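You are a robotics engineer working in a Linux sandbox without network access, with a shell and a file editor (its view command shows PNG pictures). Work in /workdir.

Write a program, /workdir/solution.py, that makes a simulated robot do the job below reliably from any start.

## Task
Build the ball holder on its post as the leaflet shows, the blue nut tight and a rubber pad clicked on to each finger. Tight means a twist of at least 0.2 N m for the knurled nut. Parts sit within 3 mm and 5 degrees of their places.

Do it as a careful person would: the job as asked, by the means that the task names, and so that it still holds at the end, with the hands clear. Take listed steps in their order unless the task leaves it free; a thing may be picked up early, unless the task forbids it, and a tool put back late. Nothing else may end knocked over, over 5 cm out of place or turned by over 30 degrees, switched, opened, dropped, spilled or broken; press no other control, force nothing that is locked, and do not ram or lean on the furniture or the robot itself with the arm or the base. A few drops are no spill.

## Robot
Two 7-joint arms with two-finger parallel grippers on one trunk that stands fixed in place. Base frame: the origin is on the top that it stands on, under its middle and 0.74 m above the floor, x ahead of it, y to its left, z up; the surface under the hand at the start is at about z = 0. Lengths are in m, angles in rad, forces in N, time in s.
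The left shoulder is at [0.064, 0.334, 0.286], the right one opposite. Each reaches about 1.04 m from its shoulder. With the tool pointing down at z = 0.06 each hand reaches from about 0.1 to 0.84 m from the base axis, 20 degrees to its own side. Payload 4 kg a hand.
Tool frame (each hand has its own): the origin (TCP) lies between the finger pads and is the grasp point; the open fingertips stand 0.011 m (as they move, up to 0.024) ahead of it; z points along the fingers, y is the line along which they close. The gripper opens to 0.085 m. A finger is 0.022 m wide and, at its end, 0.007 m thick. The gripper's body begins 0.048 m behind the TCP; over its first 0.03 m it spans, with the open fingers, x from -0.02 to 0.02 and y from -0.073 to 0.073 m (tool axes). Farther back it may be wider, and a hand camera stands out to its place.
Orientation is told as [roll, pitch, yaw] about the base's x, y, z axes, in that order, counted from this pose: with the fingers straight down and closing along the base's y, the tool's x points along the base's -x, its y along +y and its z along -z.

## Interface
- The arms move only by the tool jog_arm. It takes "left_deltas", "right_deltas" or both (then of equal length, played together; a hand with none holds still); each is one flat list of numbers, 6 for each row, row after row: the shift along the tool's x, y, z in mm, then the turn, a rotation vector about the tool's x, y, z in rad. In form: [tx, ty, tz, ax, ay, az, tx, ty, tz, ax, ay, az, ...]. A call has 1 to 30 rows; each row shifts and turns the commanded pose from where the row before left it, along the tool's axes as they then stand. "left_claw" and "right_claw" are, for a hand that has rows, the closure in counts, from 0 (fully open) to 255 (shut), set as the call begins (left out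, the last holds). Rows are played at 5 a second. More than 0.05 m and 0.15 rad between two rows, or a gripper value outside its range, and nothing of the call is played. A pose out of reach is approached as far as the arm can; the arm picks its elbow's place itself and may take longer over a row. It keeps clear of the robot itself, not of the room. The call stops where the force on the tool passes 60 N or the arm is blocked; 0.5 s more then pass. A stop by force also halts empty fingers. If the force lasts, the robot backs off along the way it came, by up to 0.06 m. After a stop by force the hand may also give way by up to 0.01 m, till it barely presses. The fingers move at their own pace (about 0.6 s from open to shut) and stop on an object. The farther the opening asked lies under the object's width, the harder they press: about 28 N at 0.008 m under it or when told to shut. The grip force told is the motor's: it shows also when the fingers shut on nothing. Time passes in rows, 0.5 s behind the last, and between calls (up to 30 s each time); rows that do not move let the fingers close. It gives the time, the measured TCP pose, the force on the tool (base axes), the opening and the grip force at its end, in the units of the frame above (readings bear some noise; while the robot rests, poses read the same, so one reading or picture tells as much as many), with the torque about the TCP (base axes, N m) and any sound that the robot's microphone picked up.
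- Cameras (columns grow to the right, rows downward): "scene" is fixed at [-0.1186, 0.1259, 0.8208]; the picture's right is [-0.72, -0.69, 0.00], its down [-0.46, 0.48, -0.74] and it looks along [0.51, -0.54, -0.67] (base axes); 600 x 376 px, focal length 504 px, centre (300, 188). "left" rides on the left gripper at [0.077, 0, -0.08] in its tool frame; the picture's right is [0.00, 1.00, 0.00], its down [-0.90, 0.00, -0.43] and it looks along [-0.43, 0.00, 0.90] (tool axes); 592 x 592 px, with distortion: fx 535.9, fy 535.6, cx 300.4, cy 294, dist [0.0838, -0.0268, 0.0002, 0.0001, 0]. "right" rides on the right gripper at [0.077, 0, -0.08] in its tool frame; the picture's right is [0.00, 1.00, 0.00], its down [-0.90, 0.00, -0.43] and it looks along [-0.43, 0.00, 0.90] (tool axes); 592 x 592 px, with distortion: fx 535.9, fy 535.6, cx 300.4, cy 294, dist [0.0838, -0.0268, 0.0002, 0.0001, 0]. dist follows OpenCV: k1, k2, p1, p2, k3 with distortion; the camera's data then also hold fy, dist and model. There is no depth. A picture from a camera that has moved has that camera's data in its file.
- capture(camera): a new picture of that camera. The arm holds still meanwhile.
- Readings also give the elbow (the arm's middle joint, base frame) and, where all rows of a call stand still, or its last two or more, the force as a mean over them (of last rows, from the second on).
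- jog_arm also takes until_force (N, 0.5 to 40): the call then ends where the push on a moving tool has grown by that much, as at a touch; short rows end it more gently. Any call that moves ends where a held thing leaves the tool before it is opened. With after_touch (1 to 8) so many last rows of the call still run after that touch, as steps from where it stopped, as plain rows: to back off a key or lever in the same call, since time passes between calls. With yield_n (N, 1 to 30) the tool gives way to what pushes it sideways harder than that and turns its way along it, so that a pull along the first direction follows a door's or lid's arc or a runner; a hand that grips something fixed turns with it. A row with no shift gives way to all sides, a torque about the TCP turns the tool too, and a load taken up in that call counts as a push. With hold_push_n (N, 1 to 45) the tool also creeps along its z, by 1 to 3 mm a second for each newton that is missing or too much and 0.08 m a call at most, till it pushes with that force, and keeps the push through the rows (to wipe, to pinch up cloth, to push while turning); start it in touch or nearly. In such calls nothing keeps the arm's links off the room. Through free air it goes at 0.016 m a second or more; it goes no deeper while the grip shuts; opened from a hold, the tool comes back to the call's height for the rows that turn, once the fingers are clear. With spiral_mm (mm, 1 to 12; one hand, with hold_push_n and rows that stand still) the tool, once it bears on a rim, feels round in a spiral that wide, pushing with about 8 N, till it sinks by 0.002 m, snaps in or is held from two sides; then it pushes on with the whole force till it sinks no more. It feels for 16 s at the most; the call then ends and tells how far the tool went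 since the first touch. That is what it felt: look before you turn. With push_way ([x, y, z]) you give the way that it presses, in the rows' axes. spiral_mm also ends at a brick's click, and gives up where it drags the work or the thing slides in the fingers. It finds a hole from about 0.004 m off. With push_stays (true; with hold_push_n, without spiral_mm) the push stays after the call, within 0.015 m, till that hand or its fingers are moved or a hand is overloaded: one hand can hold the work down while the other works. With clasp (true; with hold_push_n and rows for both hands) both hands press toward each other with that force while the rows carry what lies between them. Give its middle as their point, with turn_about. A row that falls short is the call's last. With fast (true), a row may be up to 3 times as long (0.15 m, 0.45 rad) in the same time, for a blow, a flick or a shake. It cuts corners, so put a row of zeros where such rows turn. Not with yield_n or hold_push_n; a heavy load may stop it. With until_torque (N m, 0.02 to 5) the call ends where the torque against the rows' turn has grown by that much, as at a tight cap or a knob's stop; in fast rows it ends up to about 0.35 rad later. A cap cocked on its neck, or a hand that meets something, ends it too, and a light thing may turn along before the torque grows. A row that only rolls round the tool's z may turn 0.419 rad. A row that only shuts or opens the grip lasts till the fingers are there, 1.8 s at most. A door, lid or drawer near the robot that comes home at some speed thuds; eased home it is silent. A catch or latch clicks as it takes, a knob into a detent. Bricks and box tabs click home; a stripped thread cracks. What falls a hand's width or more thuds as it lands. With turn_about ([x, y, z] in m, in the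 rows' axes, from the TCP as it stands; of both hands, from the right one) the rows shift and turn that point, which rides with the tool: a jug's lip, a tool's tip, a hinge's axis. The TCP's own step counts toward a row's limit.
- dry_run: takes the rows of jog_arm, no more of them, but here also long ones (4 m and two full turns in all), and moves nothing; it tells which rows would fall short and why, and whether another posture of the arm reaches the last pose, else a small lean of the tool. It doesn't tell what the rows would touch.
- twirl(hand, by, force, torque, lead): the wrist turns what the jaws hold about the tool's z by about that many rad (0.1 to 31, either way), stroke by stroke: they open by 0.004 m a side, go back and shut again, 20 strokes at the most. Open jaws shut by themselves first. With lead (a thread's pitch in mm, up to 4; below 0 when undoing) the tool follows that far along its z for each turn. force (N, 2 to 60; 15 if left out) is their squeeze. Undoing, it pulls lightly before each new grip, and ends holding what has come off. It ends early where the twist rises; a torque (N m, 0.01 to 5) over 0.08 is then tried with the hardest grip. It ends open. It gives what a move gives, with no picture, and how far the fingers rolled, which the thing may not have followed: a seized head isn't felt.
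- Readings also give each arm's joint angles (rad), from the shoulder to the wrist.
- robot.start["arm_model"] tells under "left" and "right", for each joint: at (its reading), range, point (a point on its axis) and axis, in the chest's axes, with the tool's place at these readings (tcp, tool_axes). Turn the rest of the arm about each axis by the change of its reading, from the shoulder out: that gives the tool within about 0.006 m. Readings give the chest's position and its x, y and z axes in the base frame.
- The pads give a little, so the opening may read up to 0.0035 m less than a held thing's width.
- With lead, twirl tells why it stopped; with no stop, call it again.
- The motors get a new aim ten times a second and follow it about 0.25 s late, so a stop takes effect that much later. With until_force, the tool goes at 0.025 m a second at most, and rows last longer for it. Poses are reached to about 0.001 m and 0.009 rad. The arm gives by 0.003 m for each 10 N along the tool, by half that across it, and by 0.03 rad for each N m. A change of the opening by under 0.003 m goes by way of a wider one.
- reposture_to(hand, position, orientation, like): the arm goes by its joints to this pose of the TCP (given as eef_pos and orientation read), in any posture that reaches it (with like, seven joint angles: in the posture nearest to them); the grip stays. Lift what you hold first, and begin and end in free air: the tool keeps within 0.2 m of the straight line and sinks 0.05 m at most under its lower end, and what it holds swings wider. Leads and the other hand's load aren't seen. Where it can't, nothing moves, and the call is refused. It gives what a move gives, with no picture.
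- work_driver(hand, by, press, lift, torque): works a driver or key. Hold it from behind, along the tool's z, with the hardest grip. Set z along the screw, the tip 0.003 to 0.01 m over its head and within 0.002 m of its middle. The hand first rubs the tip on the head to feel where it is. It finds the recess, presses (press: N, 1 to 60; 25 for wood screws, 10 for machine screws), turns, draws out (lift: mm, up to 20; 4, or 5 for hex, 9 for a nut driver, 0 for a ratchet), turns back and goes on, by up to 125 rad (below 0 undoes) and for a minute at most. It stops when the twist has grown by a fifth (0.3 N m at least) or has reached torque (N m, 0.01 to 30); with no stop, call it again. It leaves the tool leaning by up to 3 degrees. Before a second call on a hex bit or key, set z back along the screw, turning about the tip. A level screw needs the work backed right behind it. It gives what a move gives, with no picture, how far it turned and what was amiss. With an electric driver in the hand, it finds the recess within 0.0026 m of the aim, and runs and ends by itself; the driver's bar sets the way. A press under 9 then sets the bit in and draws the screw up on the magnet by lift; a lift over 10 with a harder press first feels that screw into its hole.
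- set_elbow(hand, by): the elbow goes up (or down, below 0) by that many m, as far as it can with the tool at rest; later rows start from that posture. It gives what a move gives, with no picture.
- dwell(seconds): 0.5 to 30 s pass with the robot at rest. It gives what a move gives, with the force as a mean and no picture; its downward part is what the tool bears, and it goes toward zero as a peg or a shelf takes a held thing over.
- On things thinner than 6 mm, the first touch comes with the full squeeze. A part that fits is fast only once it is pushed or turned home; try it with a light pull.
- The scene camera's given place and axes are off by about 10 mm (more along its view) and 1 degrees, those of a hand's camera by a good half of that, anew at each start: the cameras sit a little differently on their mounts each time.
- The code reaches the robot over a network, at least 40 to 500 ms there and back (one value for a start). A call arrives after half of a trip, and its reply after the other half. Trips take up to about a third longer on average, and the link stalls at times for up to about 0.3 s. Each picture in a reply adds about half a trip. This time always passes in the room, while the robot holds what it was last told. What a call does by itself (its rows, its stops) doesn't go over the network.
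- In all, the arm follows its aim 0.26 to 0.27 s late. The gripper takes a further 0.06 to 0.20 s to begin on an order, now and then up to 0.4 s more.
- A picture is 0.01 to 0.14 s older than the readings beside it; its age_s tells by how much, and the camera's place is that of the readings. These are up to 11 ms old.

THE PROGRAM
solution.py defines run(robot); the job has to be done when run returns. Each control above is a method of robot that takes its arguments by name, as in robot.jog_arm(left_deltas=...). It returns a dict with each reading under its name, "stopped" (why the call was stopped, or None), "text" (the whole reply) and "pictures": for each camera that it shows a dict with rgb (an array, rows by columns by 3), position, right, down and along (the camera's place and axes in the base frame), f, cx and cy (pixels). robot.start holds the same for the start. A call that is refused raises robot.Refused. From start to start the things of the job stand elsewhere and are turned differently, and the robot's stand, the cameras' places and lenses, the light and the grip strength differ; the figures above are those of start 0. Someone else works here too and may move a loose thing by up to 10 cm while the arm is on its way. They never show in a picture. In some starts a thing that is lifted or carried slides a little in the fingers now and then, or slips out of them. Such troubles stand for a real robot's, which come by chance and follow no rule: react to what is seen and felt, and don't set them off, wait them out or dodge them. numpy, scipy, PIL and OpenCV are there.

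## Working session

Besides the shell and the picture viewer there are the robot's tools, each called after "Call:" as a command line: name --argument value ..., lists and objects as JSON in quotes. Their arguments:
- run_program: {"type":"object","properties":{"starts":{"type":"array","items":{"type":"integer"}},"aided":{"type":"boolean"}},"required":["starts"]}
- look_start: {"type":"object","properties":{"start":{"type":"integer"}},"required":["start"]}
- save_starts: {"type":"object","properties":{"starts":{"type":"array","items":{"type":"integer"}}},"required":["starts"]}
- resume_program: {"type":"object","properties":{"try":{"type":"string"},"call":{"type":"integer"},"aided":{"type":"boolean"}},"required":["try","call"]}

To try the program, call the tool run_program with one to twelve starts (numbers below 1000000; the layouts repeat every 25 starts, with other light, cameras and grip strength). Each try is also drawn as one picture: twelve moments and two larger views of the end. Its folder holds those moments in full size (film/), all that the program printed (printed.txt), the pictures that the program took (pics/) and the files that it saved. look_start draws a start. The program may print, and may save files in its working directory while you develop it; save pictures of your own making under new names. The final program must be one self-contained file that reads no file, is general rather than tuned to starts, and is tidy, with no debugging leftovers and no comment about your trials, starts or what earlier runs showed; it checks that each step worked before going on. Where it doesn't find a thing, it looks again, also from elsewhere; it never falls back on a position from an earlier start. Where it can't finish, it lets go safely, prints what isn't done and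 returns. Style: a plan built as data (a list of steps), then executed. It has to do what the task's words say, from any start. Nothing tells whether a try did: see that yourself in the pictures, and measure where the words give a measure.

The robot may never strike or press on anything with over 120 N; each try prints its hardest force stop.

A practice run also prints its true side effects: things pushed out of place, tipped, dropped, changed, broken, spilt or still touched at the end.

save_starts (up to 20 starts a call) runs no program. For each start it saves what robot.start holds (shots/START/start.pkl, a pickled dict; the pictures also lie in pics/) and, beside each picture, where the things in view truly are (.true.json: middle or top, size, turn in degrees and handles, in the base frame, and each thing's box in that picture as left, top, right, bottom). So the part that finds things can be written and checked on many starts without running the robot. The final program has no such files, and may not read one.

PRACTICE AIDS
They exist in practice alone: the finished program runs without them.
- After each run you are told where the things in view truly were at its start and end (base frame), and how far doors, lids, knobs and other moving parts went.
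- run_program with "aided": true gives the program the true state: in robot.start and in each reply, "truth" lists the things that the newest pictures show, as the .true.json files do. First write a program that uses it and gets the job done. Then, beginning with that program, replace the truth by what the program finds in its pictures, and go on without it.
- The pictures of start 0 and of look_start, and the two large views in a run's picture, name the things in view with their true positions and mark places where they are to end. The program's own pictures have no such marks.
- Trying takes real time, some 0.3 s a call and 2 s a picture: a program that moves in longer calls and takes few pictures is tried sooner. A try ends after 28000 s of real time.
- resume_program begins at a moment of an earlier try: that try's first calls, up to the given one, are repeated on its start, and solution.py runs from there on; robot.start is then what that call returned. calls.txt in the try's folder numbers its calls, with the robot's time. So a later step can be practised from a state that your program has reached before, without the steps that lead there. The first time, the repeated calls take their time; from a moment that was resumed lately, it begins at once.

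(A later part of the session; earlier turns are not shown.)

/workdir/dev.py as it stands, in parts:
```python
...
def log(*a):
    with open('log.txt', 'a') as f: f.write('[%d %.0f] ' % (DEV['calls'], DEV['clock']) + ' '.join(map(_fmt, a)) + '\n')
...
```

View /workdir/view/a.png

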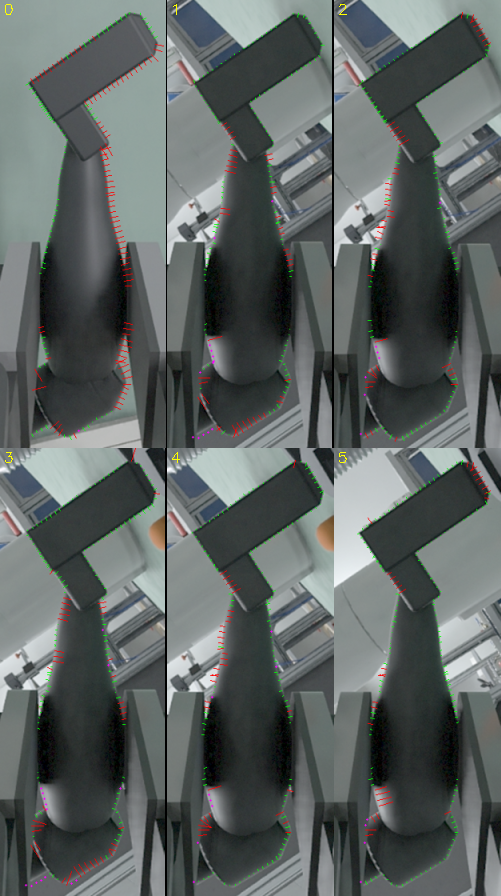

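```bash
cd /workdir; cat > t23.py <<'E'
import re,glob,numpy as np,sys
np.set_printoptions(precision=1,suppress=True,linewidth=200)
def Es(l): return [np.array(x.split(),float) for x in re.findall(r'E\[(.*?)\]',l)]
for f in sorted(glob.glob('runs/%s_*/log.txt'%sys.argv[1])):
    last=None;n=9
    for l in open(f):
        if ' take holder' in l: last=Es(l)
        if ' grasp holder' in l: n=0; w=l.split()[5]; out='%s w%s T%s'%(f[9:15],w,last[0][3:] if last else '')
        if ' hold holder' in l and n<2:
            n+=1; p=l.split(); k,fo=Es(l); s=np.array(re.findall(r'\[(.*?)\]',l)[1].split(),float)
            out+=' | %s/%s s%s d%s K%s F%s'%(p[5],p[6],p[7],s[[0,2,3,4,5]],k[3:],fo[3:])
            if n==2: print(re.sub(' +',' ',out).replace('[ ','['))
E
python t23.py 018
```

```text
start0 w20.70 T[0.2 0.2] | 0.87/0.94 s0.76 d[0.8 -1.5 0.5 0.3 -0.1] K[0. -0.] F[0.2 0.2] | 0.94/0.94 s0.76 d[-0.1 0.1 -0. -0. 0. ] K[0.3 0.4] F[0.3 0.3]
start0 w20.10 T[-0.3 0.1] | 0.94/0.91 s0.62 d[1.1 -1.5 -0.3 0.1 -1.4] K[-0.2 -0.5] F[1. -0.1] | 0.92/0.94 s0.62 d[0.2 -0.2 1. 0.2 0.1] K[0.5 -0.9] F[1.1 -0.2]
start1 w20.80 T[-0.4 0.3] | 0.76/0.80 s0.85 d[-0. -0.2 -0.3 -0.4 0.3] K[0. -0.1] F[-0.1 -0.1] | 0.87/0.88 s0.81 d[0.1 -0.2 0.2 0.1 0. ] K[-0.3 0.2] F[-0.3 0.1]
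start1 w20.50 T[-0.2 0.4] | 0.89/0.98 s0.80 d[0.5 -1. -1.1 -0.1 0.5] K[0.8 0.9] F[0.7 0. ] | 0.93/0.93 s0.80 d[0.1 -0.2 0.1 0.1 -0.1] K[0.1 0.2] F[0.3 0.2]
start2 w20.60 T[0.2 4.6] | 0.49/0.59 s0.84 d[-0.8 0.8 -3.8 -1.2 -0.4] K[-0.8 3.7] F[-0.6 6.1] | 0.49/0.58 s0.84 d[-0.9 0.9 -2.8 -1.4 -0.5] K[-0.5 4.5] F[0.1 6. ]
start2 w21.20 T[0.2 1.2] | 0.65/0.79 s0.89 d[-0.2 0. -1.3 1. -0.6] K[-0.5 1.6] F[-0.3 3.3] | 0.79/0.81 s0.89 d[0. -0.1 -0. -0.1 -0. ] K[0.5 2.4] F[0.5 2.4]
start2 w20.40 T[0.1 0.6] | 0.95/0.92 s0.81 d[0.8 -0.7 0.5 -1.5 0.9] K[0.2 1.6] F[0.2 -0.1] | 0.75/0.79 s0.82 d[-1.2 0.8 -1.1 1.8 -1. ] K[1.8 -0.9] F[1.2 1.3]
start3 w20.80 T[-0. -1.8] | 0.46/0.70 s0.84 d[-0.1 0.2 -9. -1.7 -0.6] K[-0.9 -2. ] F[-0.4 4.5] | 0.65/0.68 s0.81 d[0. -0.1 -0.2 -0. -0.3] K[-0.2 4.4] F[0.1 4.6]
start3 w20.80 T[-0.4 -0.8] | 0.78/0.81 s0.85 d[0.2 -0.5 -0.5 -0.3 0.5] K[0.2 -0.2] F[-0. 0.1] | 0.87/0.88 s0.84 d[0.2 -0.3 -0.2 0.1 -0.1] K[0.4 0.2] F[0.4 0.5]
start3 w20.80 T[0. 0.6] | 0.62/0.95 s0.81 d[0.5 -0.6 -1.7 -0.1 0.4] K[-1.1 0.9] F[-0.3 -0.5] | 0.96/0.97 s0.77 d[0. -0.3 0.1 -0. -0.1] K[0.1 0.2] F[0.1 0.2]
start3 w20.60 T[0.1 -0.7] | 0.74/0.75 s0.85 d[-0. -0. -2.1 -1.9 -0.7] K[-0.3 0. ] F[-0.6 0.9] | 0.72/0.80 s0.85 d[-0.2 0.1 -2.7 -1.9 -0.9] K[-1.7 0.2] F[1.5 1.2]
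start3 w20.30 T[-0.4 0.2] | 0.95/0.97 s0.79 d[0.7 -1. -0.4 -1.2 -0.4] K[0.1 0.2] F[0.1 0. ] | 0.85/0.86 s0.80 d[-1. 0.8 1.3 1.5 1.1] K[2. 0.2] F[-0.2 0.6]
start3 w20.50 T[1.1 -3.6] | 0.79/0.85 s0.82 d[-0.1 -0.7 -4.1 -0.8 0.2] K[1.1 -3.6] F[0.6 -0.6] | 0.83/0.83 s0.82 d[0. -0. -0.1 0.1 0. ] K[0.4 0.1] F[0.3 0.2]
start3 w20.60 T[-0.2 -2.3] | 0.67/0.95 s0.84 d[-0.1 -0.5 -0.4 0.4 -0.4] K[0.2 -2.2] F[0.5 -1.6] | 0.95/0.98 s0.62 d[0.4 0. -0.9 -1.5 -0.4] K[-0.9 -0.9] F[0.9 -0.5]
start3 w20.90 T[0. 0.4] | 0.74/0.75 s0.83 d[0.5 -0.7 1. -0.3 0.1] K[0.1 0.8] F[-0.2 -0.2] | 0.82/0.83 s0.83 d[0.2 -0.2 -0.2 0.1 0. ] K[0.6 0.4] F[0.6 0.7]
start3 w20.10 T[-0.6 0.5] | 0.60/0.99 s0.74 d[1.2 -1.3 -1.4 -0.1 0.4] K[-0.1 1.2] F[0.3 -0. ] | 0.95/0.93 s0.45 d[0.2 -0.3 -0.3 0.1 -0.1] K[0.2 0.1] F[0.2 0.4]
start3 w21.00 T[-0.3 0.2] | 0.55/0.98 s0.74 d[0.7 -1.6 0.1 0.4 0.3] K[0.2 0.1] F[0.1 -0.1] | 0.97/0.96 s0.74 d[0. -0.1 -0.1 0. -0. ] K[0.4 -0.6] F[0.4 -0.7]
start3 w20.60 T[-0.5 -0. ] | 0.46/0.95 s0.86 d[-0.5 -0.2 1.5 0.9 0.6] K[-0.1 1. ] F[0.3 0.1] | 0.89/0.76 s0.63 d[0.9 -0.8 1.5 -2.2 0.8] K[0.7 0.1] F[1.6 2.6]
start4 w20.40 T[-0. 0.3] | 0.79/0.89 s0.78 d[0.8 -1.9 2.7 1.3 0.2] K[-0.1 1.2] F[-0.6 -0.3] | 0.88/0.88 s0.82 d[0. -0.1 0. -0.1 -0. ] K[-0.5 0.3] F[-0.5 0.2]
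start4 w20.80 T[-0.3 1.8] | 0.52/0.67 s0.84 d[-0.2 0.9 -5.2 -1. -0.4] K[-0.2 1.2] F[0.1 4.9] | 0.69/0.71 s0.84 d[-0.2 0.7 -4.4 -1.2 -0.3] K[-0.7 1.3] F[-0.4 4.3]
start4 w21.30 T[0. 0.1] | 0.43/0.97 s0.88 d[0.4 -0.2 -2.4 0.1 -0.2] K[-0.9 1.8] F[0.1 -0.3] | 0.97/0.97 s0.88 d[0.1 -0.2 0.1 0.1 -0.1] K[0. 0.3] F[0.2 0.3]
start4 w20.30 T[-0.2 -0.5] | 0.75/0.96 s0.70 d[-0.1 -0.5 2. 1.2 1.2] K[-0.3 -0.6] F[-0.1 -2. ] | 0.81/0.82 s0.49 d[1. 0.1 -0.7 -3.2 0. ] K[-1.1 -1.8] F[1.8 -0.3]
start4 w20.40 T[-0.3 -0. ] | 0.54/0.99 s0.71 d[0.4 -0.5 -0.4 -0.2 0.1] K[-0.2 -0.1] F[-0.1 -0.3] | 0.95/0.95 s0.65 d[-0. -0.2 0.3 0.1 -0.2] K[-0.2 0.1] F[0.1 0.4]
start4 w10.40 T[0.1 0.7] | 0.62/0.91 s0.09 d[0.8 -0. 0.2 -5.2 -0.5] K[-0. 0.1] F[0.5 1.2] | 0.59/0.96 s0.10 d[-0.5 -0.3 0.1 5.9 0.1] K[1.2 -9.4] F[1.1 -3.4]
start4 w20.90 T[0.7 0.2] | 0.87/0.96 s0.85 d[1. -0.9 -0.2 -1.4 -0.2] K[-0.3 0.2] F[0.1 -1.1] | 0.92/0.91 s0.86 d[-0.1 0.1 -0.1 0.1 -0. ] K[0.9 -0.8] F[0.9 -0.8]
start4 w20.40 T[0.1 -5.5] | 0.79/0.97 s0.69 d[0.4 -0.1 -4.8 -1.4 -3.2] K[-0.9 -4.9] F[-0.7 -0.9] | 0.96/0.96 s0.70 d[-0. 0. 0. 0.2 -0. ] K[0.1 -0.9] F[-0. -0.8]
start4 w20.20 T[-0.5 1.1] | 0.98/0.98 s0.77 d[0.3 -0.4 1.1 -1. 0.4] K[-0.9 1.6] F[-0.2 0.1] | 0.98/0.97 s0.69 d[0. -0.6 0.4 -3.2 -0.7] K[-0.9 -2. ] F[1.6 0.1]
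start4 w21.60 T[-0.1 0. ] | 0.76/0.80 s0.89 d[0.5 0.2 0.5 0.2 -0.4] K[-0. 0.6] F[0.2 0.2] | 0.70/0.83 s0.89 d[-0.2 -1.4 0.3 -2.4 -0.9] K[-0.1 2.1] F[0.5 0.2]
start4 w20.30 T[-0.6 0.3] | 0.56/0.97 s0.82 d[-0.4 -0.3 1.4 0.6 0.7] K[-0.6 0.4] F[-0.4 -0.6] | 0.84/0.89 s0.64 d[0.1 -0.1 2.1 -0.2 1.2] K[0.9 -0.7] F[-0.3 0.9]
start5 w20.90 T[0.5 0.5] | 0.80/0.83 s0.83 d[0.2 -0.8 -0.2 0. 0. ] K[-0.5 -0.4] F[-0.4 -0.3] | 0.90/0.91 s0.83 d[-0. 0.1 -0.1 -0. -0. ] K[-0.4 0.3] F[-0.4 0.3]
start5 w20.70 T[-0.3 1.1] | 0.80/0.89 s0.72 d[0.1 -0.1 1.7 0.3 -0.2] K[-0.2 1.4] F[-0.5 0.2] | 0.88/0.91 s0.82 d[0.1 -0.9 -0.5 -0.4 -0. ] K[-0.5 0.3] F[-0.4 0.5]
start5 w20.90 T[0.3 -0.4] | 0.90/0.91 s0.71 d[0.1 -0.4 0.5 -0.5 -0.5] K[0.2 -0.9] F[0.3 -0.1] | 0.92/0.94 s0.66 d[0.1 -0.3 0.2 0. -0.2] K[-0. 0.3] F[0.2 0.4]
start5 w21.20 T[-0.9 2.4] | 0.67/0.81 s0.87 d[0. -0.6 2.8 1.6 0.4] K[-1.2 3. ] F[-0.3 1.5] | 0.83/0.83 s0.87 d[-0.2 0.5 -0.8 -0.2 -0.2] K[-0.1 -0.8] F[0.5 -0.5]
start5 w20.40 T[-0.5 0.3] | 0.65/0.96 s0.75 d[0.5 -0.5 -0.5 -0.3 0.3] K[-0.6 0.3] F[-0.5 -0.1] | 0.98/0.99 s0.59 d[0. -0. -0.4 0. 0. ] K[0.3 0.2] F[0.1 0.4]
start5 w20.40 T[-0.5 0.7] | 0.52/0.98 s0.81 d[0.2 -0. 2. 0.5 1.1] K[-0.4 0.7] F[-0.3 -1. ] | 0.97/0.98 s0.81 d[-0.2 0.1 0.3 0.3 0.2] K[0.9 -0.9] F[0.5 -1. ]
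start5 w20.30 T[0.2 -2. ] | 0.69/0.95 s0.75 d[0.1 0. 0.7 -0.3 -0.1] K[-0.9 -0.4] F[-0.5 -1.1] | 0.81/0.81 s0.54 d[0.2 0.1 0.1 -0.5 0.1] K[0.2 -0.9] F[0.5 -0.5]
start5 w21.00 T[0.6 -0.2] | 0.70/0.94 s0.67 d[0.7 -1.6 0.6 0.7 0.1] K[0.6 0.1] F[0.7 0.2] | 0.94/0.94 s0.67 d[-0.1 0. 0.2 0.1 -0. ] K[0.5 -0.4] F[0.6 -0.3]
start5 w10.40 T[-0.2 -0.4] | 0.32/0.65 s0.53 d[-0.1 -1.5 -0.2 0.6 0. ] K[0.6 0.3] F[0.6 -0.2] | 0.89/0.96 s0.63 d[0.1 -0.2 0. 0.1 0.1] K[0.8 -0.4] F[0.6 -0.5]
start5 w20.40 T[0.1 -1.3] | 0.51/0.82 s0.75 d[3.9 -4.7 0.7 -0.4 -0.7] K[-1.1 -1.7] F[-0.2 -1.3] | 0.56/0.78 s0.46 d[0.4 -0.8 3. 9.7 -1.4] K[-0.2 -0.7] F[1.3 8.9]
start5 w20.50 T[-0.3 0.3] | 0.85/0.97 s0.65 d[0.4 -1.1 0.5 0.6 -0.3] K[-0.4 0.5] F[-0.1 0.5] | 0.97/0.97 s0.65 d[-0.1 0. 0.2 0. 0. ] K[0.5 0.2] F[0.5 0.3]
start5 w21.00 T[0.3 -0.2] | 0.56/0.98 s0.73 d[0. -1.1 0.4 0.1 -0.3] K[0.3 -0.2] F[0.4 0.1] | 0.97/0.97 s0.55 d[0. -0.2 0.1 0. -0.1] K[0.1 0.1] F[0.2 0.2]
start6 w21.20 T[0.2 0.9] | 0.84/0.88 s0.89 d[0.2 -0.6 -1. 1.3 0.2] K[0.7 -0.1] F[-0.4 1.4] | 0.92/0.92 s0.88 d[0.1 -0.2 -0.3 0.2 -0. ] K[-0.3 1.1] F[-0.5 1.5]
start6 w20.80 T[0.2 -0.4] | 0.70/0.96 s0.81 d[0.4 -0.1 2.2 -0.1 0.6] K[-0.2 -0.9] F[0.3 0.8] | 0.98/0.98 s0.82 d[-0. 0.1 -0.4 0.1 -0.2] K[-0.4 1.5] F[-0.3 1.1]
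start6 w21.00 T[-0. -1.2] | 0.81/0.88 s0.84 d[0.5 -1.2 -0.4 0. 0.3] K[-0. 0.] F[-0.2 0.4] | 0.88/0.88 s0.80 d[0. -0.1 -0.4 -0. 0.1] K[-0.3 0.3] F[-0.4 0.6]
start6 w20.40 T[0.2 -0.9] | 0.82/0.90 s0.83 d[0.2 -0.2 0.1 -0.3 -0.5] K[-0.8 0.6] F[-0.4 0.3] | 0.88/0.86 s0.84 d[-0.2 0.3 -0.9 -0.3 -0.1] K[0.2 0.1] F[1. 0.5]
start6 w20.50 T[0.4 0.4] | 0.88/0.94 s0.83 d[0.3 -0.5 0. -0. 0. ] K[0.4 0.1] F[0.3 0.1] | 0.92/0.91 s0.82 d[0.2 -0.5 0. 0.2 0.1] K[-0.2 0.2] F[-0.4 0.3]
start7 w21.10 T[-0.4 -1.3] | 0.72/0.71 s0.84 d[-1. 0.6 -9.2 -2.1 0.4] K[0.5 -0.3] F[-0.1 6.2] | 0.74/0.93 s0.84 d[0.1 -0.7 -1.1 -0.5 0.2] K[0.7 -0.9] F[0.5 -0.2]
start7 w20.40 T[0.1 0.6] | 0.71/0.92 s0.73 d[0.6 -1.1 -0.6 -0.2 0.1] K[0. 0.2] F[0.3 -0.2] | 0.93/0.93 s0.74 d[0.2 -0.2 -0.4 0.1 0.1] K[0.2 0.2] F[0.1 0.5]
start7 w19.70 T[-0.2 -0.4] | 0.82/0.99 s0.76 d[1.3 -1.4 -1.1 -1.6 -1.3] K[-0. -0.9] F[0.2 -0.4] | 0.97/0.98 s0.71 d[-0.1 0. -0. 0.1 -0. ] K[2.4 -0.8] F[2.3 -0.7]
start7 w20.40 T[-0. 1.7] | 0.58/0.98 s0.80 d[-0.1 -0.4 3.9 0.9 2.2] K[0. 2.6] F[0.2 -0.7] | 0.92/0.89 s0.81 d[-0.1 0.1 -0.2 0.1 -0.1] K[0.2 -0.8] F[0.3 -0.8]
start7 w20.90 T[0. 1.] | 0.95/0.99 s0.77 d[0.8 -1.6 1.6 0.1 -0.5] K[-0.5 1. ] F[-0. -0.3] | 0.97/0.98 s0.77 d[0.1 -0.3 0.1 0.1 0. ] K[0.5 0.2] F[0.5 0.1]
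start7 w20.70 T[0.5 -0.2] | 0.88/0.90 s0.61 d[0.5 -1.2 0.5 0. -0.5] K[-0.4 0. ] F[-0.4 -0.5] | 1.00/1.00 s0.21 d[-0.8 1.1 0.2 -0.4 -0.4] K[0.3 0.1] F[0.8 0.2]
start7 w10.70 T[0.5 -0.2] | 0.31/0.59 s0.57 d[-1.2 0.1 -0. 0.6 -0.3] K[0.3 0.1] F[0.6 -0.4] | 0.53/0.49 s0.51 d[-0.3 0.4 -0.1 -0. 0. ] K[0.2 0.1] F[0.1 0.2]
start7 w20.30 T[0.1 0.1] | 0.83/0.95 s0.80 d[0.7 -0.3 -0.5 -0.8 -0.7] K[0.1 -0. ] F[0.2 0.2] | 0.99/0.98 s0.71 d[0.2 -0.2 -0.2 -0.6 -0.2] K[2.1 0.2] F[2.7 0.4]
start7 w10.30 T[0.1 0.1] | 0.38/0.56 s0.49 d[-1.2 -0.5 -0. 2.8 0.3] K[0.2 -0.2] F[-0.1 -1. ] | 0.39/0.71 s0.50 d[0. -1.4 -0.1 0.3 0.4] K[0.1 -1. ] F[-0.3 -0.7]
start7 w20.40 T[0. -0.4] | 0.93/0.68 s0.81 d[-0.6 0. -7.9 -1. -0. ] K[0.5 -0.4] F[-0.5 5.5] | 0.96/0.71 s0.81 d[-0.6 0.1 -7. -1. -0.1] K[-0.5 -0.9] F[-0.4 4.3]
start7 w20.30 T[-0. 0.4] | 0.89/0.97 s0.81 d[0.4 -0.8 0.2 -1.1 -0.1] K[-0.1 0.8] F[0.3 0.1] | 0.97/0.99 s0.71 d[0.2 -0.1 -0.2 -0.4 -0.3] K[2.4 0. ] F[2.9 0.2]
```

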